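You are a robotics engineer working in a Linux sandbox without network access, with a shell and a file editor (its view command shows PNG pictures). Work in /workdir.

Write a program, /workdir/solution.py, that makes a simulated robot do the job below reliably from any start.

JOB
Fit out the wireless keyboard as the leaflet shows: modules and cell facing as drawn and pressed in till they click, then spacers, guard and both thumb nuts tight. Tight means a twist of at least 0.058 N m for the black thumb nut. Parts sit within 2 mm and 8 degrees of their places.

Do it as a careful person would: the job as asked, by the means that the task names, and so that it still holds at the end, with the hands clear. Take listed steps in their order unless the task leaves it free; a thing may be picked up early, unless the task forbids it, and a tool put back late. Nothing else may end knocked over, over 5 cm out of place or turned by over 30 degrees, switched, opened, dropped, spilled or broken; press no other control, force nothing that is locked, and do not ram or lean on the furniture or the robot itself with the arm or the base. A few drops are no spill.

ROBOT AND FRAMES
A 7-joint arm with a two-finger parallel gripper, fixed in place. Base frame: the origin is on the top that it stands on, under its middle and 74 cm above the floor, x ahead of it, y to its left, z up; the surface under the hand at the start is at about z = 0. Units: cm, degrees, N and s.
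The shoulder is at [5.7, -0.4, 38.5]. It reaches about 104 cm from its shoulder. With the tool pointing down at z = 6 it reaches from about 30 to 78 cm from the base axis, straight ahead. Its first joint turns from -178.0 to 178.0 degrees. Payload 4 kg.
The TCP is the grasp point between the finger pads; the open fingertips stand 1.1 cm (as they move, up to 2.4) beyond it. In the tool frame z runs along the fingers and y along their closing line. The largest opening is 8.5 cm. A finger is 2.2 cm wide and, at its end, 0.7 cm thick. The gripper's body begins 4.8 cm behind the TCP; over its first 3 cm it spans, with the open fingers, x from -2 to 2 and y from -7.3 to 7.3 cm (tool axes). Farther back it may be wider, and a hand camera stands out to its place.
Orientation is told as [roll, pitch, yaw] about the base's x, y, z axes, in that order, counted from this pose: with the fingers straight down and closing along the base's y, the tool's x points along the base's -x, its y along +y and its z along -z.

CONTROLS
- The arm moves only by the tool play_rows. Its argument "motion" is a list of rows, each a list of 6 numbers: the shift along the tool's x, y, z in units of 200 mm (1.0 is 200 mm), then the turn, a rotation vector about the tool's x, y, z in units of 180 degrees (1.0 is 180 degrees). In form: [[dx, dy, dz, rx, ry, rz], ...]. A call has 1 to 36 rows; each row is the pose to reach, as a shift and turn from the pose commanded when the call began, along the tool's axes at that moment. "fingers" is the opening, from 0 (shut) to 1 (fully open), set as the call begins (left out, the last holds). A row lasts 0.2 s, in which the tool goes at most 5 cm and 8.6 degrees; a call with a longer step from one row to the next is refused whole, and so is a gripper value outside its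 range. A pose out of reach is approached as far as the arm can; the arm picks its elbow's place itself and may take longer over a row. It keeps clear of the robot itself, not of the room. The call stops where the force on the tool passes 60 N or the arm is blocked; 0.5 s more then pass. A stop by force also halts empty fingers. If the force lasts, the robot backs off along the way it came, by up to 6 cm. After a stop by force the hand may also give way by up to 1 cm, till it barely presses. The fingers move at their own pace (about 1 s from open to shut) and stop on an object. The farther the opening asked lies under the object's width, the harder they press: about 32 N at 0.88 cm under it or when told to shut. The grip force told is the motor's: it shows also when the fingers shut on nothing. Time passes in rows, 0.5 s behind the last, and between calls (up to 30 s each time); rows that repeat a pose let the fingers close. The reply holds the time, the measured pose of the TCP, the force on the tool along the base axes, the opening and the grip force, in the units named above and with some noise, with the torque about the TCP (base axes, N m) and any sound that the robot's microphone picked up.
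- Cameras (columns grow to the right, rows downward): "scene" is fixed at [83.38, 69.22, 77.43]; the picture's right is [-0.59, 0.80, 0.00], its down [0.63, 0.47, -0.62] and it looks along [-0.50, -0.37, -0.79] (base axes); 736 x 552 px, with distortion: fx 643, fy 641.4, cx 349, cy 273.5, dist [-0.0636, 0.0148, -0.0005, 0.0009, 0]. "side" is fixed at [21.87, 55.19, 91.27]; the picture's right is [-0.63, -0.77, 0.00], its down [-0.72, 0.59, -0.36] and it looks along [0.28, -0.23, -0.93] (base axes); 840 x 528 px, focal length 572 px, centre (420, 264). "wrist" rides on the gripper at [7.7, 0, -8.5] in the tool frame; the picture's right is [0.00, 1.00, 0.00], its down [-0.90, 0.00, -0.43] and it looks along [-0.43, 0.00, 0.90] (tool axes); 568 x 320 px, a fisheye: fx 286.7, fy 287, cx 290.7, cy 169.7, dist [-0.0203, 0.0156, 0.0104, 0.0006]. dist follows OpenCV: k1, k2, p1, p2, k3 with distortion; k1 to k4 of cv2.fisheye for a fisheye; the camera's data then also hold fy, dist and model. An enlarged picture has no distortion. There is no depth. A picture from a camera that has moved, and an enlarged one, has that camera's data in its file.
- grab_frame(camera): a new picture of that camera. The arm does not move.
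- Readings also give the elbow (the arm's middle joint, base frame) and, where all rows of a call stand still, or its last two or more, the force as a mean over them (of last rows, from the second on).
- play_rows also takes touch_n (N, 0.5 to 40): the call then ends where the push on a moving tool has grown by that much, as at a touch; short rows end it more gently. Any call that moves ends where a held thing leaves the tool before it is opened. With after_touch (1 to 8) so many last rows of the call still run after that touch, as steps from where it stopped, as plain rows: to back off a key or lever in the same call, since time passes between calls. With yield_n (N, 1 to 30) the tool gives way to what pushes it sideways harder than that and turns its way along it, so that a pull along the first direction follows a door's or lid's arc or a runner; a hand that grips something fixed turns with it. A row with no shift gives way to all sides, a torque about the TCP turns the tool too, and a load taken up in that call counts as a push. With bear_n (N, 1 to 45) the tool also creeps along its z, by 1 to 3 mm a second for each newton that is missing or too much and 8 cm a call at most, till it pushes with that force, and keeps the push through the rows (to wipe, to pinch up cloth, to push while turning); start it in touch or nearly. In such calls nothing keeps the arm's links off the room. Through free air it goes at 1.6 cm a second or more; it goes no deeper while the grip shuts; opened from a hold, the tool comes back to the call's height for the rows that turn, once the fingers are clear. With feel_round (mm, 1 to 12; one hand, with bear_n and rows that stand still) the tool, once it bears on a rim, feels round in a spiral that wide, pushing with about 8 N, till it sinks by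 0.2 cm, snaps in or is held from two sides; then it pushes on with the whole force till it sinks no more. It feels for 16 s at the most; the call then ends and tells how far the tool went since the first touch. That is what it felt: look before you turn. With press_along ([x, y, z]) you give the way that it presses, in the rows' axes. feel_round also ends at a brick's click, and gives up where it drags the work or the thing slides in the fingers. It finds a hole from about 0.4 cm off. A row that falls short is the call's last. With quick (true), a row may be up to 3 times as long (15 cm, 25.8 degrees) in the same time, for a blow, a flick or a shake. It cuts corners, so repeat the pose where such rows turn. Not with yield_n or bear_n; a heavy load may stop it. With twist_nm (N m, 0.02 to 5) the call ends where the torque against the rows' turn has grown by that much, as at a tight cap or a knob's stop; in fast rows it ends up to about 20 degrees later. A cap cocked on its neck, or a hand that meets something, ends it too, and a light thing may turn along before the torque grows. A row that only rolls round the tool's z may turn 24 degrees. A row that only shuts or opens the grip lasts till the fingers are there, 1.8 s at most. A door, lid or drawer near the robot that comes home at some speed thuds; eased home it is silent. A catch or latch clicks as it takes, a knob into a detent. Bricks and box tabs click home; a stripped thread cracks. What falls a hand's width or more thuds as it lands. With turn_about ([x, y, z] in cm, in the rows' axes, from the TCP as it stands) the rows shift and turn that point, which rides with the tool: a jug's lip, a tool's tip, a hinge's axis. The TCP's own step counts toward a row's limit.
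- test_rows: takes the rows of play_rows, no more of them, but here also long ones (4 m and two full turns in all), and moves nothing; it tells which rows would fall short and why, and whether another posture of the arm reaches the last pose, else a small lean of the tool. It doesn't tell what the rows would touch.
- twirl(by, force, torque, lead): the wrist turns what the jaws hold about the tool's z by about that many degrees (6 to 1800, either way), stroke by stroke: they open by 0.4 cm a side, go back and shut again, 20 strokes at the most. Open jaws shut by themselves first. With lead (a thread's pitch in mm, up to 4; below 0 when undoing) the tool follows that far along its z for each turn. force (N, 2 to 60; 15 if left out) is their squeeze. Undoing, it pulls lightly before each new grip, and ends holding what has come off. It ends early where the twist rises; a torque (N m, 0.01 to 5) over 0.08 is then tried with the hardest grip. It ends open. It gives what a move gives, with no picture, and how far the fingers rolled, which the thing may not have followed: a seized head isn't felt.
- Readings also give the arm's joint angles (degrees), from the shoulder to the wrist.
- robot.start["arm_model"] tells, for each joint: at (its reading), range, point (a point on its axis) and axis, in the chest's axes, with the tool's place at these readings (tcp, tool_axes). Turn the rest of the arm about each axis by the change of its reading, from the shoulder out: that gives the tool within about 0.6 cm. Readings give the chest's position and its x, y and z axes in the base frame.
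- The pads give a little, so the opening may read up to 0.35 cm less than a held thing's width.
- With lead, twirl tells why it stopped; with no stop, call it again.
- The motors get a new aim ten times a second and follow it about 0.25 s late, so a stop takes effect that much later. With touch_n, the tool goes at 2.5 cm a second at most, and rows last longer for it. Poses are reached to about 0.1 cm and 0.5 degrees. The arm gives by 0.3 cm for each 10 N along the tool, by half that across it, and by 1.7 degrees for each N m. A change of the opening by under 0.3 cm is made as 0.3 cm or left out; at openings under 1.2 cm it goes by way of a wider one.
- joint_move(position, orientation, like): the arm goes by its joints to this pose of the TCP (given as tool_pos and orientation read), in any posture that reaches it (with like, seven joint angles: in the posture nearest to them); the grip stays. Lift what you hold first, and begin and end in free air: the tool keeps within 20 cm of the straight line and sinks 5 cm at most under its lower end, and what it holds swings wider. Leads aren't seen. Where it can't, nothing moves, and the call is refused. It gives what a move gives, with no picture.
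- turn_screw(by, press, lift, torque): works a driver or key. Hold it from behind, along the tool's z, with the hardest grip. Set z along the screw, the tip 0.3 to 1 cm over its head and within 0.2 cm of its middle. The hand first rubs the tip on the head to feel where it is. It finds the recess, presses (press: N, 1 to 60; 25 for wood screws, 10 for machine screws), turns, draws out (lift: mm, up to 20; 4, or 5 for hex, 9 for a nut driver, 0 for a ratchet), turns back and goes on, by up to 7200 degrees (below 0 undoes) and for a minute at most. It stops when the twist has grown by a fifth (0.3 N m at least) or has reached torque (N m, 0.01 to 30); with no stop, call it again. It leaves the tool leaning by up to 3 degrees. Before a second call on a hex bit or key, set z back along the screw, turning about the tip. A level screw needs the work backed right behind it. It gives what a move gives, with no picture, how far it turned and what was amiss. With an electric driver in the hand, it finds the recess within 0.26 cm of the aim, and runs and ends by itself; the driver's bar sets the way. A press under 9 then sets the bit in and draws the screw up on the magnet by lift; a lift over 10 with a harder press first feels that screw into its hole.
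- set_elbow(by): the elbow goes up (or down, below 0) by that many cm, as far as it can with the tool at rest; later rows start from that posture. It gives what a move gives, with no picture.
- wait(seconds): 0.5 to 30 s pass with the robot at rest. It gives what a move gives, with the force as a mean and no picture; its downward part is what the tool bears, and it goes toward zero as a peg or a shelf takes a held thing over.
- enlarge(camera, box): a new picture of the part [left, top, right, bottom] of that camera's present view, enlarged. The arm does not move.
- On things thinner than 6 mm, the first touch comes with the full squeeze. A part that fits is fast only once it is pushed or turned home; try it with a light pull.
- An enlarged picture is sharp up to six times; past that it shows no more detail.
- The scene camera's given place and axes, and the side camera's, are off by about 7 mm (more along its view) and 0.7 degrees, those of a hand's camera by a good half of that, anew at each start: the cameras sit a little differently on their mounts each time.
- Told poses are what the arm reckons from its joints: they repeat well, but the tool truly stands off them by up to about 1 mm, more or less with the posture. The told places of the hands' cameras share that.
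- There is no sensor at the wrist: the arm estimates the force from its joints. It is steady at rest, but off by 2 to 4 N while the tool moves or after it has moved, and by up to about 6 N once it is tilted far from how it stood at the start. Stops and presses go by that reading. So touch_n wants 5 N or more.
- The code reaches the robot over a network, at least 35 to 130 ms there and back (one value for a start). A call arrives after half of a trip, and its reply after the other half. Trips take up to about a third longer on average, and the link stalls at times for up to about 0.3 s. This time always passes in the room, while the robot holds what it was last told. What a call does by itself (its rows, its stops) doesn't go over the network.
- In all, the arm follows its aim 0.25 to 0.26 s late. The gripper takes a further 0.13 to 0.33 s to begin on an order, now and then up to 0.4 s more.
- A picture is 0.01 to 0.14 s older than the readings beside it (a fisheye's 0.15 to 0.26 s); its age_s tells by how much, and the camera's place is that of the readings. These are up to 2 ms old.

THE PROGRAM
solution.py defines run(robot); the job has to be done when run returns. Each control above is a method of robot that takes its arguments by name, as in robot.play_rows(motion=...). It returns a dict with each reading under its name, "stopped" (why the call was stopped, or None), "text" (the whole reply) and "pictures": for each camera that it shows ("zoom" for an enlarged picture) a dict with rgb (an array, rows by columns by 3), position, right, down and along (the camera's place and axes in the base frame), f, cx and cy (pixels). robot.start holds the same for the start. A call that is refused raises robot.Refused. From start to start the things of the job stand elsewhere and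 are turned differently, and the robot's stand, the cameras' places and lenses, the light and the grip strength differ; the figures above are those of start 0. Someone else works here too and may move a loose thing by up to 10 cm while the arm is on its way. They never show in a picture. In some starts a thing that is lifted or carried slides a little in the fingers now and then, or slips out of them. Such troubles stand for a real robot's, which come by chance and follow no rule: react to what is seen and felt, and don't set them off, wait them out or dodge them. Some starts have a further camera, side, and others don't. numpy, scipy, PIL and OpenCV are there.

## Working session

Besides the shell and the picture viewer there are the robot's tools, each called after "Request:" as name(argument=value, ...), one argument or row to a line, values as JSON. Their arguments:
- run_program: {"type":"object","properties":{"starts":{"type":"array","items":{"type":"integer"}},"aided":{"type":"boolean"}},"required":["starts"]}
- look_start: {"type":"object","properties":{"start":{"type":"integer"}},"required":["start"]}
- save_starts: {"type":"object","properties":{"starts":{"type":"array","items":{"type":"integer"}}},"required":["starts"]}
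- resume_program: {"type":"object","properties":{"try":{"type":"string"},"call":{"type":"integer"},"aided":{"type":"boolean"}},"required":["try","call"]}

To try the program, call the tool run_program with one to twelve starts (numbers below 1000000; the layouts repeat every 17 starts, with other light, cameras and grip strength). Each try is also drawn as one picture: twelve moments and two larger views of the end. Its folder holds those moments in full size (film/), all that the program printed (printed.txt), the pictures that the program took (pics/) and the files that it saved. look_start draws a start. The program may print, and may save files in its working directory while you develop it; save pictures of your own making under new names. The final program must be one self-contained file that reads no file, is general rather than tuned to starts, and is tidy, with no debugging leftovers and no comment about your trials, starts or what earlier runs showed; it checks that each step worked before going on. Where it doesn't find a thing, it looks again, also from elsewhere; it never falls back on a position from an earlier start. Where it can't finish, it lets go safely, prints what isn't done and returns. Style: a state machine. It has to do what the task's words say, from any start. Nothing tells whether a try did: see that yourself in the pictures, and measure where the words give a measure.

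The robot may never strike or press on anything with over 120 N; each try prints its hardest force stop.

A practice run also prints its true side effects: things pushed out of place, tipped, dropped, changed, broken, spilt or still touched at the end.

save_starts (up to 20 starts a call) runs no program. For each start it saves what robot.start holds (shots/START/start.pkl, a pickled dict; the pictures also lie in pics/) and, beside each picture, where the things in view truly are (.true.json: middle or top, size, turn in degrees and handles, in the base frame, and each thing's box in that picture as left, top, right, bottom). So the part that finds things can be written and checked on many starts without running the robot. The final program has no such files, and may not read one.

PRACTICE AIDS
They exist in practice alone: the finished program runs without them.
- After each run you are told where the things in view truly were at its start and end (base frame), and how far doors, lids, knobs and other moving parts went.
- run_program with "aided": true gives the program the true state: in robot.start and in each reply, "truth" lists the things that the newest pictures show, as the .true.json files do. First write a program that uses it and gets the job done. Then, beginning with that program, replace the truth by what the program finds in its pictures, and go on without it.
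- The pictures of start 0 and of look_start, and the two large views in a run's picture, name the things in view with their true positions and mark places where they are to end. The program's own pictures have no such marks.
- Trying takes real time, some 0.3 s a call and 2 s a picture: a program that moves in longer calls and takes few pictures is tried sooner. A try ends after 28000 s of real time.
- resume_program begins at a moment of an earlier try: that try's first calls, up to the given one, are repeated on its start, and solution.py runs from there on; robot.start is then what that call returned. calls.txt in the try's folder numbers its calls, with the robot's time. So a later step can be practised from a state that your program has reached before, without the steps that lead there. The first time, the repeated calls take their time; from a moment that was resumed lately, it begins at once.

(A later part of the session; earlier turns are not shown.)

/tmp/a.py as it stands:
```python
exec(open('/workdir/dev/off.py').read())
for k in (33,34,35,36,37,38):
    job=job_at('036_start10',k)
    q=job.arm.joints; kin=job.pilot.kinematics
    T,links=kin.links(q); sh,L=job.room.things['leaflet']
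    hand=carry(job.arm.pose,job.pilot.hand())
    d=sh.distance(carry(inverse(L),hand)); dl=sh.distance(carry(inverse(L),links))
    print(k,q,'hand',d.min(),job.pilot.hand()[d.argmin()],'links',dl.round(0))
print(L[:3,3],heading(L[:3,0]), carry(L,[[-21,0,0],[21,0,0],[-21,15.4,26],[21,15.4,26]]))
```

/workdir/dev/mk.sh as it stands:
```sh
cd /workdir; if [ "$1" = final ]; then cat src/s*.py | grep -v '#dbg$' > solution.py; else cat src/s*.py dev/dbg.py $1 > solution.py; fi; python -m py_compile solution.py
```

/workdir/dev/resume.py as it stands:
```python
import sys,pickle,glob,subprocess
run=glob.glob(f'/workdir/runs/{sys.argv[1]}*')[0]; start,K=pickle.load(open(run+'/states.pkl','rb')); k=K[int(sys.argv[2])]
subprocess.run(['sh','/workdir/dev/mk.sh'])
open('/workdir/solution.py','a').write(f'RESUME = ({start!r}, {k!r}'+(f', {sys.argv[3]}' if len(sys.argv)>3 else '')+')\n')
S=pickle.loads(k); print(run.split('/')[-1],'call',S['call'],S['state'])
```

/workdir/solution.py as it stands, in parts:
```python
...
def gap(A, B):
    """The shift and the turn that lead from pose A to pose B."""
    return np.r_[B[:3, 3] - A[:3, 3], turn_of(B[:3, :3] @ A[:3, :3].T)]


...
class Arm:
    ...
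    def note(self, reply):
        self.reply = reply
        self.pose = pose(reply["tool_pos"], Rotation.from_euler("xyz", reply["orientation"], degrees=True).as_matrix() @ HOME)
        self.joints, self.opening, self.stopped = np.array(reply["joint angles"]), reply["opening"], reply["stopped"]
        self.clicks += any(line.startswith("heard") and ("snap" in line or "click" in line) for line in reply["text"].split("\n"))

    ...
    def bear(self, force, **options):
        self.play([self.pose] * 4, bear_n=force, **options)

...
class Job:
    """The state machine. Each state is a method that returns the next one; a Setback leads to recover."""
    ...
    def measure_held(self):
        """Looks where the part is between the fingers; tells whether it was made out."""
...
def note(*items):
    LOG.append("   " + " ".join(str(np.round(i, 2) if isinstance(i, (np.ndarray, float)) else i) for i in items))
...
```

View /workdir/runs/036_start10/film/07_570s.png

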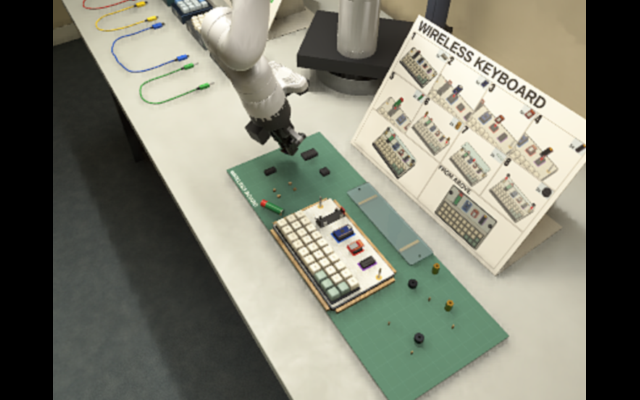

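```bash
cd /workdir; sed -i "s/036_start10/36_10/" /tmp/a.py; python /tmp/a.py
```

```text
33 [  8.7  51.4  -2.3  89.7   2.5  39.  123. ] hand 15.205385 [ 9.8 -1.5 -8.1] links [17. 13. 16. 20. 25. 29. 33. 38. 38. 38. 37. 37. 36. 36. 36. 35. 35. 34. 33. 32. 30. 29. 28. 27.]
34 [-30.2  65.4 -23.5 105.9   6.7  54.3 151.3] hand 1.4704769 [-0.3  1.8  3.1] links [17. 16. 18. 24. 30. 36. 42. 48. 48. 46. 44. 42. 40. 38. 36. 34. 34. 32. 30. 27. 25. 23. 20. 18.]
35 [-44.3  67.5 -21.6  87.1  -2.2  67.4 149.6] hand 14.198398 [ 1.1  -2.95  2.17] links [17. 17. 18. 24. 30. 36. 42. 48. 48. 48. 48. 47. 47. 47. 47. 46. 46. 44. 42. 40. 37. 35. 33. 31.]
36 [-19.5  36.9  -0.9 136.3   4.6   6.9 114.3] hand 11.735164 [ 9.8 -1.5 -8.1] links [17. 16. 17. 22. 28. 33. 38. 44. 44. 42. 40. 38. 36. 34. 33. 31. 31. 29. 28. 27. 26. 25. 23. 22.]
37 [-73.   80.6  -1.7 134.8  83.5 -61.1  39.9] hand 7.993605 [-2.   -7.5  -8.38] links [17. 20. 23. 26. 29. 32. 36. 40. 40. 37. 36. 34. 33. 31. 30. 28. 28. 26. 24. 22. 20. 18. 16. 15.]
38 [-40.4  50.3 -12.1 116.4 159.4 -29.6 144.4] hand 13.307925 [-0.38  0.61  3.92] links [17. 17. 18. 24. 30. 36. 42. 48. 48. 47. 45. 44. 43. 41. 40. 39. 39. 37. 35. 33. 32. 30. 28. 27.]
[42.07 18.24 -0.  ] 48.0517066516919 [[28.03  2.62 -0.  ]
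 [56.11 33.86 -0.  ]
 [16.58 12.92 26.  ]
 [44.65 44.15 26.  ]]
```

```bash
cd /workdir; grep -B32 -A6 "^!! check" runs/036_start7/log.txt | cut -c1-200; grep -h -A6 "landing 0.43" runs/036*/log.txt | grep -v "^--" | cut -c1-110
```

```text
   keyboard support 0.89 [-0.02  0.03  0.01] [ 0.02  0.09  0.01 -0.01 -0.   -0.1 ]
   == [48] call 364 set_down left spacer t=676
   touch True landing 0 [-0.01  0.01  0.03  0.19 -0.41  0.05]
   == [49] call 368 check left spacer t=686 (pic 78)
   stands support 0.91 [  0.08   0.01   0.01  -0.02  -0.02 -13.17]
   == [50] call 370 end_step left spacer t=688
   == [51] call 370 begin_step right spacer t=688
   == [52] call 370 pick right spacer t=688
   grasp width 1.2 open 2.3 lean 20 work 1.0 cost 1.32 (pic 79)
   hover support 0.98 [0.01 0.02 0.   0.04 0.05 0.15]
   shut 1.2 43.8 (pic 80)
   held support 0.90 [ 0.02 -0.01 -0.02  0.22  0.02  0.05]
   == [53] call 381 lay_down right spacer t=716
   lay work 1.0 then 0.01 lean 20 [13.5  0.   2. ] 1 (pic 81)
   held support 0.95 [ 0.    0.   -0.    0.06 -0.18 -0.03]
   == [54] call 389 locate right spacer t=731 (pic 82) (pic 83)
   examine right spacer: credit 0.83 support 0.80 tilt 180 yaw 30 [33.21 58.43  2.04] 1
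   == [55] call 396 pick right spacer t=739
   grasp width 1.2 open 2.3 lean 0 work 0.0 cost 0.02 (pic 84)
   hover support 0.75 [-0.    0.02  0.    0.08  0.1   0.15]
   shut 1.15 44.3 (pic 85)
   held support 0.91 [ 0.01  0.06 -0.02  0.11 -0.48 -0.5 ]
   == [56] call 409 bring right spacer t=760
   == [57] call 411 line_up right spacer t=764 (pic 86)
   held support 0.82 [ 0.02  0.   -0.03 -0.11  0.06 -0.41] (pic 87)
   held support 0.85 [-0.   -0.   -0.01  0.16 -0.34  0.22] (pic 88)
   keyboard support 0.86 [ 0.04  0.01 -0.  ] [ 0.07  0.1  -0.   -0.   -0.   -0.03]
   == [58] call 421 set_down right spacer t=776
   touch True landing 0 [-0.02 -0.02  0.06 -0.13 -0.11  0.15]
   == [59] call 425 check right spacer t=786 (pic 89)
   stands support 0.42 [-0.02  0.    0.02  0.42 -0.07  5.39] (pic 90) (pic 91)
   stands support 0.39 [-0.04 -0.07 -0.04  0.09 -0.13  5.56]
!! check: the right spacer does not look seated
   == [60] call 433 recover right spacer t=794
   == [61] call 433 locate right spacer t=794 (pic 92) (pic 93)
   examine right spacer: credit 0.52 support 0.89 tilt 180 yaw -164 [33.83 54.44  3.22] 1 (pic 94) (pic 95) (pic 96) (pic 97)
   examine right spacer: credit 0.98 support 0.71 tilt 0 yaw -104 [33.8  54.44  3.22] 2
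   == [62] call 451 end_step right spacer t=818
   == [63] call 451 begin_step guard t=818
   touch True landing 0.43 [ 0.01 -0.05  0.52 -0.09 -0.09 -0.05]
   plug {} [ 0.03 -0.01  0.46] [-4.5, -0.8, 16.2] None
   plug {'feel_round': 3} [-0.04 -0.01  0.33] [-3.3, 2.3, 8.5] None
   plug 23 [-0.02 -0.    0.32] [-9.2, 1.6, 24.7] (pic 41)
   stands support 0.89 [-0.01  0.   -0.06  1.04  0.08 -0.51]
   == [12] call 157 press_home blue module t=291
   top 0.21
   touch True landing 0.43 [ 0.03 -0.05  0.65 -0.42  0.04  0.3 ]
   plug {} [ 0.05 -0.04  0.64] [-5.8, -0.9, 15.9] None
   plug {'feel_round': 3} [-0.2   0.01  0.31] [2.2, 0.4, 11.3] None
   plug 23 [-0.21  0.01  0.31] [-2.2, -2.0, 24.1] (pic 61)
   stands support 0.76 [-0.24  0.02  0.    0.44 -1.68  0.55]
!! set_down: the red module does not stand on its seat
   == [27] call 263 recover red module t=466
   touch True landing 0.43 [ 0.03 -0.09  0.49 -0.23  0.16 -0.16]
   plug {} [ 0.04 -0.08  0.44] [-5.8, -2.0, 15.9] None
   plug {'feel_round': 3} [ 0.01 -0.05  0.17] [-2.7, 1.3, 11.2] None
   plug 23 [ 0.02 -0.06  0.16] [-7.4, 0.2, 23.7] (pic 84)
   stands support 0.63 [ 0.12 -0.12 -0.04 -0.98 -0.83  0.06]
   == [47] call 394 press_home purple module t=708
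   top 0.18
   touch True landing 0.43 [ 0.01 -0.    0.5   0.27  0.18  0.16]
   plug {} [0.02 0.   0.46] [-4.9, 0.4, 15.9] None
   plug {'feel_round': 3} [-0.1   0.07  0.28] [5.1, -3.9, 9.8] None
!!     ['heard: snap']
   plug 23 [-0.08  0.08  0.15] [1.3, -5.1, 22.1]
   == [8] call 129 press_home blue module t=244
   top 0.01
   touch True landing 0.43 [ 0.   -0.04  0.53  0.01 -0.09 -0.45]
   plug {} [ 0.02 -0.05  0.45] [-5.3, -0.1, 16.7] None
   plug {'feel_round': 3} [-0.04  0.02  0.31] [5.3, -1.5, 3.8] None
   plug 23 [-0.04  0.02  0.28] [-2.1, -2.6, 23.6] (pic 57)
   stands support 0.91 [ 0.   -0.01 -0.06 -1.23 -0.64 -0.72]
   == [26] call 261 press_home red module t=472
   top 0.23
   touch True landing 0.43 [ 0.03 -0.04  0.49 -0.02  0.24 -0.17]
   plug {} [ 0.06 -0.03  0.42] [-2.8, 0.1, 15.0] None
   plug {'feel_round': 3} [ 0.06 -0.02  0.23] [-6.4, 0.3, 9.8] None
!!     ['heard: snap']
   plug 23 [ 0.08 -0.06  0.1 ] [-11.9, -0.9, 22.9]
   == [37] call 326 press_home purple module t=585
   top 0.1
   touch True landing 0.43 [ 0.06 -0.09  0.55 -0.01 -0.29 -0.29]
   plug {} [ 0.06 -0.09  0.54] [-2.6, -1.9, 15.1] None
   plug {'feel_round': 3} [-0.05 -0.04  0.3 ] [-3.5, -5.2, 11.7] None
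   plug 23 [-0.06 -0.    0.23] [-7.6, -5.5, 23.5] (pic 42)
   stands support 0.90 [-0.06  0.   -0.15  0.97 -0.02 -0.45]
   == [11] call 153 press_home blue module t=271
   top 0.09
   touch True landing 0.43 [ 0.03 -0.03  0.53  0.04  0.33  0.22]
   plug {} [ 0.04 -0.01  0.49] [-4.7, -2.0, 17.7] None
   plug {'feel_round': 3} [-0.05  0.05  0.16] [1.2, -5.4, 8.2] None
   plug 23 [-0.05  0.05  0.15] [-4.2, -6.7, 23.4] (pic 49)
   stands support 0.74 [-0.13  0.13 -0.04  1.19 -0.27 -0.13]
   == [19] call 193 press_home red module t=347
!!     ['heard: snap']
   touch True landing 0.43 [ 0.03 -0.08  0.48 -0.07  0.11 -0.14]
   plug {} [ 0.04 -0.08  0.44] [-4.0, -1.3, 16.3] None
!!     ['heard: snap']
   plug {'feel_round': 3} [-0.05 -0.01  0.07] [1.5, -0.9, 1.3] stopped in row 4: it sank and bears again, or i
   plug 23 [-0.04 -0.02  0.06] [-7.5, -3.0, 23.3]
   == [30] call 266 press_home purple module t=472
   top 0.05
   touch True landing 0.43 [ 0.04 -0.02  0.51  0.28 -0.08  0.16]
   plug {} [0.05 0.   0.3 ] [0.5, -2.7, 14.4] None
!!     ['heard: snap']
   plug 23 [0.05 0.   0.14] [-0.9, -5.1, 23.0]
   == [8] call 125 press_home blue module t=212
   top 0.01
   bear 24 -0.22 [-4.0, -5.6, 24.8]
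   touch True landing 0.43 [ 0.04 -0.04  0.53  0.25 -0.   -0.19]
   plug {} [ 0.08 -0.02  0.31] [0.6, -2.3, 14.7] None
!!     ['heard: snap']
   plug 23 [ 0.05 -0.01  0.2 ] [-1.9, -5.3, 24.0]
   == [19] call 186 press_home red module t=306
   top 0.14
   bear 24 -0.1 [-2.4, -5.7, 24.3]
   touch True landing 0.43 [ 0.06  0.01  0.44  0.19 -0.12 -0.02]
   plug {} [0.06 0.03 0.41] [-0.7, -6.3, 17.2] None
   plug {'feel_round': 3} [-0.09 -0.08  0.16] [1.9, 5.9, 5.5] None
!!     ['heard: snap']
   plug 23 [-0.06 -0.1   0.06] [-2.1, -0.5, 23.6]
   == [31] call 246 press_home purple module t=410
   top 0.08
   touch True landing 0.43 [ 0.06  0.01  0.5  -0.05 -0.03 -0.15]
   plug {} [0.04 0.01 0.39] [-2.2, -5.9, 16.0] None
!!     ['heard: snap']
   plug 23 [0.06 0.04 0.15] [-1.8, -5.8, 18.7]
   == [17] call 206 press_home blue module t=400
   top -0.03
   bear 24 -0.26 [-3.6, -8.9, 24.9]
   touch True landing 0.43 [ 0.08 -0.01  0.52  0.11 -0.37  0.01]
   plug {} [0.07 0.   0.44] [-3.7, -7.5, 16.5] None
   plug {'feel_round': 3} [-0.   -0.02  0.18] [0.4, -7.0, 8.6] None
   plug 23 [-0.01  0.    0.17] [-3.0, -13.0, 23.7] (pic 58)
   stands support 0.87 [ 0.09  0.01 -0.1   0.88 -1.7   0.36]
   == [25] call 248 press_home red module t=479
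   top 0.11
   touch True landing 0.43 [ 0.01  0.02  0.48 -0.14 -0.13  0.17]
   plug {} [0.03 0.01 0.41] [-0.4, -8.3, 16.8] None
!!     ['heard: snap']
   plug {'feel_round': 3} [-0.04 -0.01  0.09] [0.6, -1.4, 1.9] stopped in row 4: it sank and bears again, or i
   plug 23 [-0.03  0.01  0.08] [-2.8, -9.1, 22.6]
   == [33] call 293 press_home purple module t=561
   top 0.03
   touch True landing 0.43 [-0.01  0.02  0.5  -0.03  0.01 -0.03]
   plug {} [0.01 0.01 0.44] [-6.2, -2.6, 16.2] None
   plug {'feel_round': 3} [-0.09 -0.05  0.31] [-1.6, 0.9, 7.0] None
   plug 23 [-0.08 -0.05  0.28] [-6.1, -2.1, 22.3] (pic 37)
   stands support 0.90 [-0.1  -0.08 -0.1  -1.99 -1.06 -0.63]
   == [8] call 130 press_home blue module t=241
   top 0.16
   touch True landing 0.43 [ 0.01  0.02  0.58  0.1  -0.05  0.11]
   plug {} [0.03 0.1  0.38] [-5.1, -2.7, 14.6] None
!!     ['heard: snap']
   plug 23 [0.02 0.11 0.18] [-6.3, -4.7, 23.9]
   == [16] call 171 press_home red module t=309
   top 0.1
   bear 24 -0.05 [-4.7, -5.2, 25.0]
   touch True landing 0.43 [-0.02  0.08  0.54  0.34  0.19  0.25]
   plug {} [-0.02  0.08  0.52] [-4.6, -2.0, 17.0] None
   plug {'feel_round': 3} [-0.03 -0.03  0.17] [-5.1, -5.1, 9.1] None
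   plug 23 [-0.02 -0.01  0.16] [-8.1, -8.1, 23.3]
!!     ['heard: snap']
   == [30] call 243 press_home purple module t=449
   top 0.14
```

Request:
run_program(
  starts=[8,11,12,13,14,15,16],
)

```text
start 8: the program ran to its end; ended at 1274 s after 510 calls; force stops 0; side effects: none; picture: runs/037_start8/film.png
truly, at the start (base frame, cm): clear guard plate middle [49.3, 14.4, 1.9], turned 45.0 degrees; brass spacer middle [75.7, 14.8, 2.0], turned -135.0 degrees; brass spacer middle [64.1, 27.8, 2.0], turned -148.0 degrees; blue controller module middle [45.6, -11.6, 1.6], turned 62.0 degrees; red radio module middle [37.3, 6.1, 1.6], turned 57.0 degrees; purple display module middle [32.7, -11.1, 0.6], turned -136.0 degrees; green cell middle [44.8, -1.8, 1.7], turned -56.0 degrees; black thumb nut middle [78.7, 17.5, 1.7], turned -159.0 degrees; black thumb nut middle [69.2, 20.0, 1.7], turned -40.0 degrees; wireless keyboard middle [58.3, 5.4, 3.0], turned 45.0 degrees; green kit board middle [55.3, 8.4, 1.0], turned 45.0 degrees; leaflet middle [36.5, 27.6, 13.3], turned 43.0 degrees
truly, at the end (base frame, cm): clear guard plate middle [55.7, 8.0, 4.3], turned 45.0 degrees; brass spacer middle [62.4, 14.6, 3.2], turned -136.0 degrees; brass spacer middle [49.0, 1.3, 3.2], turned -147.0 degrees; blue controller module middle [54.5, 6.8, 3.0], turned 45.0 degrees; red radio module middle [57.3, 9.6, 2.9], turned 45.0 degrees; purple display module middle [59.9, 12.2, 2.9], turned 45.0 degrees; green cell middle [51.6, 3.8, 3.1], turned 45.0 degrees; black thumb nut middle [49.0, 1.3, 5.1], turned 179.0 degrees; black thumb nut middle [62.3, 14.6, 5.1], turned -80.0 degrees; wireless keyboard middle [58.2, 5.4, 3.0], turned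 45.0 degrees; green kit board middle [55.3, 8.4, 1.0], turned 45.0 degrees; leaflet middle [36.5, 27.6, 13.3], turned 43.0 degrees
bring: stopped in row 11: the held thing left the tool; the commanded pose is now the measured one
The keyboard is fitted out.

start 11: the program ran to its end; ended at 1172 s after 483 calls; force stops 0; side effects: none; picture: runs/037_start11/film.png
truly, at the start (base frame, cm): clear guard plate middle [45.7, 17.9, 1.9], turned 45.0 degrees; brass spacer middle [54.7, 29.7, 2.0], turned -49.0 degrees; brass spacer middle [57.8, 33.2, 2.0], turned -144.0 degrees; blue controller module middle [31.2, -4.6, 1.6], turned 11.0 degrees; red radio module middle [30.4, 5.4, 1.6], turned 77.0 degrees; purple display module middle [51.0, -8.0, 0.6], turned -87.0 degrees; green cell middle [39.5, 1.4, 1.7], turned 79.0 degrees; black thumb nut middle [59.0, 26.7, 1.7], turned 167.0 degrees; black thumb nut middle [60.2, 21.6, 1.7], turned -2.0 degrees; wireless keyboard middle [54.7, 8.9, 3.0], turned 45.0 degrees; green kit board middle [51.8, 11.9, 1.0], turned 45.0 degrees; leaflet middle [37.8, 36.0, 13.3], turned 44.0 degrees
truly, at the end (base frame, cm): clear guard plate middle [52.3, 11.5, 4.3], turned 45.0 degrees; brass spacer middle [58.9, 18.2, 3.2], turned -75.0 degrees; brass spacer middle [45.6, 4.8, 3.2], turned -135.0 degrees; blue controller module middle [51.1, 10.4, 3.0], turned 45.0 degrees; red radio module middle [53.9, 13.1, 2.9], turned 46.0 degrees; purple display module middle [56.5, 15.7, 2.9], turned 45.0 degrees; green cell middle [48.1, 7.4, 3.1], turned 45.0 degrees; black thumb nut middle [45.6, 4.9, 5.1], turned 131.0 degrees; black thumb nut middle [58.9, 18.1, 5.1], turned -31.0 degrees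; wireless keyboard middle [54.8, 9.0, 3.0], turned 45.0 degrees; green kit board middle [51.8, 11.9, 1.0], turned 45.0 degrees; leaflet middle [37.7, 36.3, 13.3], turned 44.0 degrees
lay_down: the place to lay the part down is not free
The keyboard is fitted out.

start 12: the program ran to its end; ended at 1339 s after 534 calls; force stops 0; side effects: none; picture: runs/037_start12/film.png
truly, at the start (base frame, cm): clear guard plate middle [49.3, 14.4, 1.9], turned 45.0 degrees; brass spacer middle [67.4, 14.5, 2.0], turned 134.0 degrees; brass spacer middle [58.1, 25.2, 2.0], turned 61.0 degrees; blue controller module middle [37.4, 4.2, 1.6], turned -153.0 degrees; red radio module middle [31.7, -11.5, 0.9], turned -141.0 degrees; purple display module middle [45.7, -13.2, 1.6], turned -75.0 degrees; green cell middle [48.9, -4.9, 1.7], turned 28.0 degrees; black thumb nut middle [64.8, 17.0, 1.7], turned 175.0 degrees; black thumb nut middle [81.3, 13.8, 0.7], turned 90.0 degrees; leaflet middle [35.4, 23.3, 13.3], turned 40.0 degrees; green kit board middle [55.3, 8.3, 1.0], turned 45.0 degrees; wireless keyboard middle [58.3, 5.4, 3.0], turned 45.0 degrees
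truly, at the end (base frame, cm): clear guard plate middle [55.7, 7.9, 4.3], turned 45.0 degrees; brass spacer middle [49.1, 1.3, 3.2], turned 105.0 degrees; brass spacer middle [62.4, 14.6, 3.2], turned 45.0 degrees; blue controller module middle [54.5, 6.9, 3.0], turned 45.0 degrees; red radio module middle [57.3, 9.6, 2.8], turned 45.0 degrees; purple display module middle [60.0, 12.2, 2.9], turned 45.0 degrees; green cell middle [51.6, 3.9, 3.1], turned 45.0 degrees; black thumb nut middle [62.4, 14.6, 5.1], turned 138.0 degrees; black thumb nut middle [49.1, 1.3, 5.1], turned 6.0 degrees; wireless keyboard middle [58.3, 5.4, 3.0], turned 45.0 degrees; green kit board middle [55.3, 8.4, 1.0], turned 45.0 degrees; leaflet middle [35.4, 23.3, 13.3], turned 40.0 degrees
set_down: the red module does not stand on its seat
The keyboard is fitted out.

start 13: the program ran to its end; ended at 1165 s after 461 calls; force stops 0; side effects: none; picture: runs/037_start13/film.png
truly, at the start (base frame, cm): clear guard plate middle [38.7, 10.8, 1.9], turned 45.0 degrees; brass spacer middle [58.6, 10.1, 2.0], turned 62.0 degrees; brass spacer middle [62.4, 20.7, 2.0], turned 56.0 degrees; blue controller module middle [26.3, 2.1, 1.6], turned -167.0 degrees; red radio module middle [32.6, -10.8, 1.6], turned 75.0 degrees; purple display module middle [35.4, -18.4, 1.6], turned 73.0 degrees; green cell middle [39.0, -11.2, 1.7], turned -13.0 degrees; black thumb nut middle [56.9, 26.8, 1.7], turned -74.0 degrees; black thumb nut middle [55.2, 13.2, 1.7], turned -22.0 degrees; leaflet middle [28.2, 25.7, 13.3], turned 46.0 degrees; green kit board middle [44.7, 4.8, 1.0], turned 45.0 degrees; wireless keyboard middle [47.7, 1.8, 3.0], turned 45.0 degrees
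truly, at the end (base frame, cm): clear guard plate middle [45.2, 4.4, 4.3], turned 45.0 degrees; brass spacer middle [38.4, -2.2, 3.2], turned 61.0 degrees; brass spacer middle [51.8, 11.1, 3.2], turned 33.0 degrees; blue controller module middle [44.0, 3.4, 3.0], turned 45.0 degrees; red radio module middle [46.8, 6.1, 2.9], turned 45.0 degrees; purple display module middle [49.4, 8.7, 2.9], turned 45.0 degrees; green cell middle [41.0, 0.4, 3.1], turned 45.0 degrees; black thumb nut middle [38.5, -2.2, 5.1], turned -110.0 degrees; black thumb nut middle [51.8, 11.1, 5.1], turned -178.0 degrees; wireless keyboard middle [47.7, 1.9, 3.0], turned 45.0 degrees; green kit board middle [44.7, 4.8, 1.0], turned 45.0 degrees; leaflet middle [28.2, 25.7, 13.3], turned 46.0 degrees
The keyboard is fitted out.

start 14: the program ran to its end; ended at 1283 s after 513 calls; force stops 0; side effects: none; picture: runs/037_start14/film.png
truly, at the start (base frame, cm): clear guard plate middle [45.0, 24.7, 1.9], turned 180.0 degrees; brass spacer middle [25.4, 43.3, 2.0], turned -25.0 degrees; brass spacer middle [24.1, 25.0, 2.0], turned -142.0 degrees; blue controller module middle [58.7, 24.9, 1.6], turned -118.0 degrees; red radio module middle [67.8, 44.2, 1.6], turned -46.0 degrees; purple display module middle [65.5, 27.1, 1.6], turned 32.0 degrees; green cell middle [59.2, 40.8, 1.7], turned 109.0 degrees; black thumb nut middle [22.4, 19.0, 0.8], turned -77.0 degrees; black thumb nut middle [29.3, 38.2, 1.7], turned 167.0 degrees; leaflet middle [53.5, 6.8, 13.3], turned 173.0 degrees
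truly, at the end (base frame, cm): clear guard plate middle [45.0, 33.7, 4.3], turned 180.0 degrees; brass spacer middle [35.6, 33.8, 3.2], turned 0.0 degrees; brass spacer middle [54.4, 33.8, 3.2], turned -121.0 degrees; blue controller module middle [46.6, 33.7, 3.0], turned 180.0 degrees; red radio module middle [42.7, 33.8, 2.9], turned 180.0 degrees; purple display module middle [39.0, 33.8, 2.9], turned 180.0 degrees; green cell middle [50.8, 33.7, 3.1], turned -180.0 degrees; black thumb nut middle [54.4, 33.7, 5.1], turned -108.0 degrees; black thumb nut middle [35.6, 33.7, 5.1], turned 112.0 degrees; wireless keyboard middle [45.0, 37.3, 3.0], turned 180.0 degrees; green kit board middle [45.0, 33.2, 1.0], turned -180.0 degrees; leaflet middle [53.5, 6.8, 13.3], turned 173.0 degrees
line_up: the left thumb nut has slid in the fingers
The keyboard is fitted out.

start 15: the program ran to its end; ended at 1136 s after 464 calls; force stops 0; side effects: none; picture: runs/037_start15/film.png
truly, at the start (base frame, cm): clear guard plate middle [29.7, 45.0, 1.9], turned 90.0 degrees; brass spacer middle [30.6, 65.5, 2.0], turned -84.0 degrees; brass spacer middle [24.3, 60.5, 0.5], turned 90.0 degrees; blue controller module middle [28.4, 31.3, 1.6], turned 110.0 degrees; red radio module middle [38.6, 24.8, 1.6], turned -117.0 degrees; purple display module middle [33.3, 14.8, 0.7], turned -4.0 degrees; green cell middle [42.8, 30.7, 1.7], turned -178.0 degrees; black thumb nut middle [37.5, 64.5, 1.7], turned -155.0 degrees; black thumb nut middle [41.1, 65.8, 1.7], turned 76.0 degrees; leaflet middle [12.0, 35.2, 13.3], turned 83.0 degrees; wireless keyboard middle [42.4, 45.0, 3.0], turned 90.0 degrees; green kit board middle [38.2, 45.0,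 1.0], turned 90.0 degrees
truly, at the end (base frame, cm): clear guard plate middle [38.9, 45.0, 4.3], turned 90.0 degrees; brass spacer middle [38.8, 54.4, 3.2], turned -90.0 degrees; brass spacer middle [38.9, 35.6, 3.2], turned 90.0 degrees; blue controller module middle [38.8, 43.5, 3.0], turned 90.0 degrees; red radio module middle [38.8, 47.4, 2.9], turned 90.0 degrees; purple display module middle [38.9, 51.1, 2.9], turned 90.0 degrees; green cell middle [38.8, 39.3, 3.1], turned 90.0 degrees; black thumb nut middle [38.8, 54.5, 5.1], turned 173.0 degrees; black thumb nut middle [38.8, 35.7, 5.1], turned 67.0 degrees; wireless keyboard middle [42.4, 45.1, 3.0], turned 90.0 degrees; green kit board middle [38.2, 45.0, 1.0], turned 90.0 degrees; leaflet middle [12.0, 35.2, 13.3], turned 83.0 degrees
The keyboard is fitted out.

start 16: the program ran to its end; ended at 1044 s after 400 calls; force stops 0; side effects: none; picture: runs/037_start16/film.png
truly, at the start (base frame, cm): clear guard plate middle [42.2, 21.4, 1.9], turned 45.0 degrees; brass spacer middle [53.8, 31.3, 2.0], turned 65.0 degrees; brass spacer middle [62.5, 27.9, 2.0], turned 46.0 degrees; blue controller module middle [36.8, -2.0, 1.6], turned 94.0 degrees; red radio module middle [41.8, -4.7, 1.6], turned -50.0 degrees; purple display module middle [33.7, -7.8, 1.6], turned 166.0 degrees; green cell middle [45.9, -0.8, 1.7], turned -124.0 degrees; black thumb nut middle [67.7, 24.8, 1.7], turned -55.0 degrees; black thumb nut middle [54.4, 37.5, 1.7], turned -10.0 degrees; leaflet middle [26.3, 29.9, 13.3], turned 45.0 degrees; green kit board middle [48.2, 15.4, 1.0], turned 45.0 degrees; wireless keyboard middle [51.2, 12.5, 3.0], turned 45.0 degrees
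truly, at the end (base frame, cm): clear guard plate middle [48.8, 15.0, 4.3], turned 45.0 degrees; brass spacer middle [55.4, 21.7, 3.2], turned 47.0 degrees; brass spacer middle [42.0, 8.4, 3.2], turned 45.0 degrees; blue controller module middle [47.5, 13.9, 3.0], turned 45.0 degrees; red radio module middle [50.3, 16.6, 2.9], turned 45.0 degrees; purple display module middle [53.0, 19.2, 2.9], turned 45.0 degrees; green cell middle [44.6, 10.9, 3.1], turned 45.0 degrees; black thumb nut middle [42.1, 8.3, 5.1], turned -91.0 degrees; black thumb nut middle [55.3, 21.6, 5.1], turned -48.0 degrees; wireless keyboard middle [51.2, 12.4, 3.0], turned 45.0 degrees; green kit board middle [48.2, 15.4, 1.0], turned 45.0 degrees; leaflet middle [26.3, 29.9, 13.3], turned 45.0 degrees
The keyboard is fitted out.
```

```bash
cd /workdir; for s in 11 12 14; do echo "#### $s"; grep -B14 -A14 "^!! [a-z_]*: " runs/037_start$s/log.txt | cut -c1-200; done
```

```text
#### 11
   == [23] call 226 check red module t=407 (pic 54)
   stands support 0.80 [ 0.04  0.05  0.04 -0.59  0.4   2.27]
   == [24] call 228 end_step red module t=408
   == [25] call 228 begin_step purple module t=408
   == [26] call 228 pick purple module t=408
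   grasp width 1.4 open 2.5 lean 45 work 2.6 cost 4.62 (pic 55)
   hover support 0.88 [ 0.05  0.01 -0.01  0.   -0.    0.06]
   floor felt; spare 0.09 growth 0.03 change 0.00
   shut 1.4 35.4 (pic 56)
   held support 0.84 [-0.04  0.03  0.03  0.22 -0.19  0.22]
   == [27] call 241 lay_down purple module t=430
   lay work 2.6 then 0.01 lean 59 [19.5  -7.5   1.88] 1 (pic 57)
   held support 0.59 [ 0.11 -0.01  0.04  0.15  1.08 -0.77]
   touched 4.12
!! lay_down: the place to lay the part down is not free
   == [28] call 247 recover purple module t=444
   == [29] call 248 lay_down purple module t=447
   lay work 2.6 then 0.02 lean 58 [19.    0.    1.88] 1 (pic 58)
   held support 0.59 [-0.03  0.01  0.03 -0.07 -0.13  0.7 ]
   == [30] call 256 locate purple module t=462 (pic 59) (pic 60)
   examine purple module: credit 4.06 support 0.68 tilt 0 yaw -60 [64.87 25.1   1.89] 2
   == [31] call 265 pick purple module t=478
   grasp width 1.4 open 2.5 lean 0 work 0.0 cost 0.00 (pic 61)
   hover support 0.91 [ 0.03  0.01  0.   -0.02 -0.03 -0.06]
   shut 1.4 35.9 (pic 62)
   held support 0.72 [-0.06  0.05  0.    0.   -0.99 -0.59]
   == [32] call 275 bring purple module t=496
   == [33] call 277 line_up purple module t=502 (pic 63)
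   held support 0.71 [ 0.02  0.01 -0.01  0.27  0.49 -0.09] (pic 64)
#### 12
   hover support 0.89 [-0.05  0.02  0.01 -0.05 -0.07  0.02]
   shut 1.6 33.4 (pic 45)
   held support 0.67 [ 0.    0.03  0.02 -0.72 -0.88 -0.12]
   == [16] call 180 bring red module t=326
   == [17] call 183 line_up red module t=335 (pic 46)
   held support 0.63 [ 0.    0.   -0.01 -0.19  0.13 -0.02] (pic 47)
   held support 0.70 [ 0.02 -0.   -0.02 -0.2   0.23 -0.04] (pic 48)
   keyboard support 0.92 [ 0.03  0.02 -0.  ] [ 0.02  0.02 -0.   -0.01 -0.   -0.02]
   == [18] call 190 set_down red module t=343
   touch True landing 0.43 [ 0.06 -0.08  0.5  -0.33  0.16  0.1 ]
   plug {} [ 0.06 -0.07  0.47] [-7.1, -2.8, 15.4] None
   plug {'feel_round': 3} [-0.11 -0.12  0.25] [5.9, 3.0, 5.7] None
   plug 23 [-0.1  -0.12  0.24] [-2.4, 0.9, 24.4] (pic 49)
   stands support 0.31 [-0.02 -0.02  0.04  0.43  0.83  0.06]
!! set_down: the red module does not stand on its seat
   == [19] call 200 recover red module t=374
   == [20] call 201 locate red module t=377 (pic 50) (pic 51)
   examine red module: credit 2.14 support 0.86 tilt 13 yaw 45 [57.17  9.39  3.56] 2
   == [21] call 207 pick red module t=384
   grasp width 1.6 open 2.2 lean 13 work 0.0 cost 0.47 (pic 52)
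   hover support 0.86 [ 0.01 -0.    0.01 -0.12  0.01  0.06]
   shut 1.6 33.6 (pic 53)
   held support 0.70 [-0.02  0.01  0.01 -0.13 -0.22  0.22]
   == [22] call 217 bring red module t=404
   == [23] call 219 line_up red module t=406 (pic 54)
   held support 0.70 [ 0.01 -0.   -0.02 -0.06  0.15  0.06] (pic 55)
   held support 0.68 [ 0.    0.   -0.   -0.09 -0.03 -0.05] (pic 56)
   keyboard support 0.89 [-0.05 -0.01  0.01] [-0.02  0.02  0.01 -0.   -0.01  0.03]
   == [24] call 229 set_down red module t=417
#### 14
   held support 0.62 [ 0.03 -0.01 -0.01 -0.05  1.56 -0.46]
   == [64] call 399 lay_down left thumb nut t=709
   lay work 1.0 then 0.02 lean 53 [14.5   9.    1.88] 1 (pic 90)
   held support 0.61 [ 0.01  0.   -0.01 -0.    0.32 -0.22]
   == [65] call 407 locate left thumb nut t=727 (pic 91) (pic 92)
   examine left thumb nut: credit 1.96 support 0.77 tilt 1 yaw -15 [30.58 24.3   1.88] 1
   == [66] call 413 pick left thumb nut t=738
   grasp width 1.6 open 2.7 lean 1 work 0.0 cost 0.01 (pic 93)
   hover support 0.56 [ 0.02  0.04  0.   -0.01  0.02 -0.26]
   shut 1.55 44.1 (pic 94)
   held support 0.59 [-0.02 -0.02 -0.01 -0.12 -1.37  0.13]
   == [67] call 425 bring left thumb nut t=756
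   == [68] call 427 line_up left thumb nut t=761 (pic 95)
   held support 0.52 [ 0.19  0.01 -0.22 -0.25  2.35  0.09]
!! line_up: the left thumb nut has slid in the fingers
   == [69] call 429 recover left thumb nut t=762
   == [70] call 429 lay_down left thumb nut t=762
   lay work 1.0 then 0.01 lean 1 [-13.5   -0.5    1.88] 1 (pic 96)
   held support 0.63 [ 0.01  0.   -0.01 -0.19  0.26  0.18]
   touched 0.32
   == [71] call 437 locate left thumb nut t=777 (pic 97) (pic 98)
   examine left thumb nut: credit 1.44 support 0.79 tilt 0 yaw -127 [58.37 33.75  1.87] 1
   == [72] call 443 pick left thumb nut t=782
   grasp width 1.6 open 2.7 lean 0 work 0.0 cost 0.01 (pic 99)
   hover support 0.53 [0.02 0.01 0.   0.   0.03 0.04]
   shut 1.58 43.7 (pic 100)
   held support 0.62 [ 0.13  0.05 -0.29 -0.1   0.12 -0.14]
   == [73] call 458 bring left thumb nut t=803
   == [74] call 460 line_up left thumb nut t=806 (pic 101)
```

```bash
cd /workdir; grep -A8 "== \[27\] lay_down" runs/037_start11/trace.txt | cut -c1-250; cat > dev/x_press.py <<'EOF'

def plug_in(self):
    def where(): return gap(self.placed, self.arm.pose @ self.held)
    for force, more in VARIANT:
        if not self.clicked:
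            self.arm.bear(force, **more)
            note("   bear", force, more, where(), self.arm.reply["force"], self.arm.reply["ft_torque"], self.arm.stopped)
    self.arm.bear(4)
    self.measure_held()
    self.todo = []; self.held = None; self.pilot.hub = None
    raise SystemExit
Job.plug_in = plug_in
EOF
python dev/resume.py 037_start12 18; cat dev/x_press.py >> solution.py; echo 'VARIANT = [(f, {}) for f in (16, 20, 23, 26, 29)]' >> solution.py
```

```text
== [27] lay_down
243 t=436.6 play_rows 24 [  4.34 -29.64 -11.79   3.41  73.4   25.23] {} -> [62.26, 22.26, 11.25] [0.1, 29.3, 159.7] F[-0.8, -0.6, 1.4] M[0.03, 0.18, -0.13] o=1.4  
244 t=439.0 play_rows 9 [ 4.76 -1.39  7.16 -6.75 29.8   7.05] {} -> [70.05, 21.34, 7.87] [-1.9, 59.2, 148.4] F[-0.6, -0.7, 0.7] M[0.06, 0.31, -0.27] o=1.4  
245 t=440.1 wait 0  {'seconds': 0.5} -> [70.04, 21.31, 7.88] [-1.8, 59.1, 148.5] F[-1.6, -0.2, 0.3] M[-0.03, 0.19, -0.27] o=1.4  
247 t=444.1 play_rows 23 [-3.67  0.07  2.19  0.    0.    0.  ] {'touch_n': 6.5} -> [70.69, 22.58, 7.73] [-6.6, 59.2, 144.4] F[-1.3, 2.0, 1.2] M[-0.38, 0.1, -0.37] o=1.4 stopped in row 14: the arm was blocked (forearm on something outside); the comman
== [28] recover
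248 t=447.3 play_rows 13 [ 3.01 -0.21 -1.78  0.    0.    0.  ] {'touch_n': 12} -> [70.33, 22.33, 10.17] [-4.6, 59.2, 146.2] F[-3.1, 0.1, -0.3] M[0.04, 0.07, 0.01] o=1.4  
== [29] lay_down
250 t=450.6 play_rows 12 [ -5.76   1.03  -4.18  50.02  -2.3  -32.92] {} -> [64.18, 24.76, 7.34] [-0.1, 57.7, -150.0] F[-2.1, 2.2, 0.7] M[-0.21, 0.05, -0.46] o=1.4  
037_start12 call 190 set_down
```

Request:
resume_program(
  try="037_start12",
  call=190,
)

```text
start 12: the program ran to its end; ended at 356 s after 9 calls; force stops 0; side effects: wb base is still touched; wb radio is still touched; picture: runs/038_start12/film.png
truly, at the start (base frame, cm): clear guard plate middle [49.3, 14.4, 1.9], turned 45.0 degrees; brass spacer middle [67.4, 14.5, 2.0], turned 134.0 degrees; brass spacer middle [58.1, 25.2, 2.0], turned 61.0 degrees; blue controller module middle [37.4, 4.2, 1.6], turned -153.0 degrees; red radio module middle [31.7, -11.5, 0.9], turned -141.0 degrees; purple display module middle [45.7, -13.2, 1.6], turned -75.0 degrees; green cell middle [48.9, -4.9, 1.7], turned 28.0 degrees; black thumb nut middle [64.8, 17.0, 1.7], turned 175.0 degrees; black thumb nut middle [81.3, 13.8, 0.7], turned 90.0 degrees; leaflet middle [35.4, 23.3, 13.3], turned 40.0 degrees; green kit board middle [55.3, 8.3, 1.0], turned 45.0 degrees; wireless keyboard middle [58.3, 5.4, 3.0], turned 45.0 degrees
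truly, at the end (base frame, cm): clear guard plate middle [49.3, 14.4, 1.9], turned 45.0 degrees; brass spacer middle [67.4, 14.5, 2.0], turned 133.0 degrees; brass spacer middle [58.1, 25.2, 2.0], turned 61.0 degrees; blue controller module middle [54.6, 6.8, 2.9], turned 45.0 degrees; red radio module middle [57.4, 9.6, 3.1], turned 45.0 degrees; purple display module middle [45.8, -13.2, 1.6], turned -76.0 degrees; green cell middle [48.9, -4.9, 1.7], turned 28.0 degrees; black thumb nut middle [64.8, 17.0, 1.7], turned 175.0 degrees; black thumb nut middle [81.3, 13.8, 0.7], turned 90.0 degrees; green kit board middle [55.3, 8.3, 1.0], turned 45.0 degrees; wireless keyboard middle [58.3, 5.4, 3.0], turned 45.0 degrees; leaflet middle [35.4, 23.3, 13.3], turned 40.0 degrees
```

```bash
cd /workdir; cat $(ls -d runs/* | tail -1)/log.txt
```

```text
   == [0] call 190 set_down red module t=343
   touch True landing 0.43 [ 0.06 -0.07  0.53 -0.26  0.09  0.1 ]
      bear 16 {} [ 0.06 -0.07  0.48 -0.4   0.09  0.1 ] [-7.9, -3.6, 17.0] [0.1, -0.15, 0.01] None
      bear 20 {} [ 0.09 -0.05  0.44 -0.26  0.09  0.1 ] [-8.4, -2.6, 19.1] [0.09, -0.12, -0.01] None
      bear 23 {} [ 0.08 -0.03  0.41 -0.26  0.09  0.1 ] [-9.4, -2.4, 20.9] [0.02, -0.08, -0.03] None
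      bear 26 {} [ 0.06 -0.04  0.2  -0.12  0.09 -0.1 ] [-9.0, -2.8, 25.7] [0.34, 0.37, 0.32] None
      bear 29 {} [ 0.07 -0.03  0.19 -0.12  0.09 -0.1 ] [-9.9, -2.9, 27.5] [0.37, 0.33, 0.29] None (pic 0)
   held support 0.68 [ 0.01  0.   -0.02 -0.38  0.14  0.05]
```

```bash
cd /workdir; python dev/resume.py 037_start12 18; cat dev/x_press.py >> solution.py; echo 'VARIANT = [(f, dict(yield_n=2)) for f in (16, 20, 23, 26, 29)]' >> solution.py
```

```text
037_start12 call 190 set_down
```

Request:
resume_program(
  try="037_start12",
  call=190,
)

```text
start 12: the program ran to its end; ended at 356 s after 9 calls; force stops 0; side effects: wb base is still touched; wb radio is still touched; picture: runs/039_start12/film.png
truly, at the start (base frame, cm): clear guard plate middle [49.3, 14.4, 1.9], turned 45.0 degrees; brass spacer middle [67.4, 14.5, 2.0], turned 134.0 degrees; brass spacer middle [58.1, 25.2, 2.0], turned 61.0 degrees; blue controller module middle [37.4, 4.2, 1.6], turned -153.0 degrees; red radio module middle [31.7, -11.5, 0.9], turned -141.0 degrees; purple display module middle [45.7, -13.2, 1.6], turned -75.0 degrees; green cell middle [48.9, -4.9, 1.7], turned 28.0 degrees; black thumb nut middle [64.8, 17.0, 1.7], turned 175.0 degrees; black thumb nut middle [81.3, 13.8, 0.7], turned 90.0 degrees; leaflet middle [35.4, 23.3, 13.3], turned 40.0 degrees; green kit board middle [55.3, 8.3, 1.0], turned 45.0 degrees; wireless keyboard middle [58.3, 5.4, 3.0], turned 45.0 degrees
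truly, at the end (base frame, cm): clear guard plate middle [49.3, 14.4, 1.9], turned 45.0 degrees; brass spacer middle [67.4, 14.5, 2.0], turned 134.0 degrees; brass spacer middle [58.1, 25.2, 2.0], turned 61.0 degrees; blue controller module middle [54.6, 6.8, 2.9], turned 45.0 degrees; red radio module middle [57.4, 9.5, 3.1], turned 45.0 degrees; purple display module middle [45.8, -13.2, 1.6], turned -75.0 degrees; green cell middle [48.9, -4.9, 1.7], turned 28.0 degrees; black thumb nut middle [64.8, 17.0, 1.7], turned 175.0 degrees; black thumb nut middle [81.3, 13.8, 0.7], turned 90.0 degrees; green kit board middle [55.3, 8.3, 1.0], turned 45.0 degrees; wireless keyboard middle [58.3, 5.4, 3.0], turned 45.0 degrees; leaflet middle [35.4, 23.3, 13.3], turned 40.0 degrees
```

```bash
cd /workdir; cat $(ls -d runs/* | tail -1)/log.txt;  python dev/resume.py 037_start12 18; cat dev/x_press.py >> solution.py; echo 'VARIANT = [(14, dict(feel_round=1))] + [(f, {}) for f in (16, 20, 23, 26, 29)]' >> solution.py
```

```text
   == [0] call 190 set_down red module t=343
   touch True landing 0.43 [ 0.06 -0.07  0.52 -0.26  0.09  0.1 ]
      bear 16 {'yield_n': 2} [ 0.05 -0.07  0.48 -0.33 -0.12  0.  ] [-3.8, -1.7, 15.4] [0.11, 0.07, 0.02] None
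      bear 20 {'yield_n': 2} [ 0.05 -0.03  0.18 -0.12 -0.19  0.1 ] [-4.1, -1.6, 19.1] [0.25, 0.01, 0.07] None
      bear 23 {'yield_n': 2} [ 0.06 -0.03  0.18 -0.05 -0.12  0.1 ] [-3.5, -1.5, 22.5] [0.23, 0.13, 0.04] None
      bear 26 {'yield_n': 2} [ 0.06 -0.03  0.17 -0.12 -0.19  0.1 ] [-3.0, -1.7, 25.6] [0.25, 0.13, 0.09] None
      bear 29 {'yield_n': 2} [ 0.06 -0.03  0.17 -0.05 -0.26  0.01] [-4.4, -1.9, 29.4] [0.25, 0.15, 0.05] None (pic 0)
   held support 0.69 [ 0.01  0.   -0.01 -0.22  0.1  -0.01]
037_start12 call 190 set_down
```

Request:
resume_program(
  try="037_start12",
  call=190,
)

```text
start 12: the program ran to its end; ended at 373 s after 10 calls; force stops 0; side effects: wb base is still touched; wb radio is still touched; picture: runs/040_start12/film.png
truly, at the start (base frame, cm): clear guard plate middle [49.3, 14.4, 1.9], turned 45.0 degrees; brass spacer middle [67.4, 14.5, 2.0], turned 134.0 degrees; brass spacer middle [58.1, 25.2, 2.0], turned 61.0 degrees; blue controller module middle [37.4, 4.2, 1.6], turned -153.0 degrees; red radio module middle [31.7, -11.5, 0.9], turned -141.0 degrees; purple display module middle [45.7, -13.2, 1.6], turned -75.0 degrees; green cell middle [48.9, -4.9, 1.7], turned 28.0 degrees; black thumb nut middle [64.8, 17.0, 1.7], turned 175.0 degrees; black thumb nut middle [81.3, 13.8, 0.7], turned 90.0 degrees; leaflet middle [35.4, 23.3, 13.3], turned 40.0 degrees; green kit board middle [55.3, 8.3, 1.0], turned 45.0 degrees; wireless keyboard middle [58.3, 5.4, 3.0], turned 45.0 degrees
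truly, at the end (base frame, cm): clear guard plate middle [49.3, 14.4, 1.9], turned 45.0 degrees; brass spacer middle [67.4, 14.5, 2.0], turned 133.0 degrees; brass spacer middle [58.1, 25.2, 2.0], turned 61.0 degrees; blue controller module middle [54.6, 6.8, 2.9], turned 45.0 degrees; red radio module middle [57.5, 9.5, 3.1], turned 45.0 degrees; purple display module middle [45.8, -13.2, 1.6], turned -76.0 degrees; green cell middle [48.9, -4.9, 1.7], turned 28.0 degrees; black thumb nut middle [64.8, 17.0, 1.7], turned 175.0 degrees; black thumb nut middle [81.3, 13.8, 0.7], turned 90.0 degrees; green kit board middle [55.3, 8.3, 1.0], turned 45.0 degrees; wireless keyboard middle [58.3, 5.4, 3.0], turned 45.0 degrees; leaflet middle [35.4, 23.3, 13.3], turned 40.0 degrees
```

```bash
cd /workdir; cat $(ls -d runs/* | tail -1)/log.txt
```

```text
   == [0] call 190 set_down red module t=343
   touch True landing 0.43 [ 0.06 -0.07  0.52 -0.26  0.09  0.1 ]
      bear 14 {'feel_round': 1} [ 0.08 -0.08  0.45 -0.19 -0.26  0.4 ] [-4.8, 0.3, 6.8] [0.29, -0.21, -0.03] None
      bear 16 {} [ 0.08 -0.08  0.45  0.02 -0.19 -0.09] [-7.4, -0.2, 15.4] [0.24, -0.17, -0.05] None
      bear 20 {} [ 0.09 -0.09  0.44 -0.05 -0.26 -0.09] [-9.6, -0.4, 21.3] [0.19, -0.13, -0.07] None
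      bear 23 {} [ 0.09 -0.08  0.43 -0.05 -0.26 -0.09] [-10.2, -0.4, 23.0] [0.17, -0.12, -0.05] None
      bear 26 {} [ 0.1  -0.07  0.42  0.02 -0.33 -0.09] [-11.1, -0.5, 25.1] [0.16, -0.11, -0.04] None
      bear 29 {} [ 0.11 -0.07  0.2   0.24  0.16 -0.1 ] [-11.0, -0.5, 29.6] [0.34, 0.26, -0.03] None (pic 0)
   held support 0.72 [ 0.02  0.   -0.04  0.03  0.33 -0.05]
```

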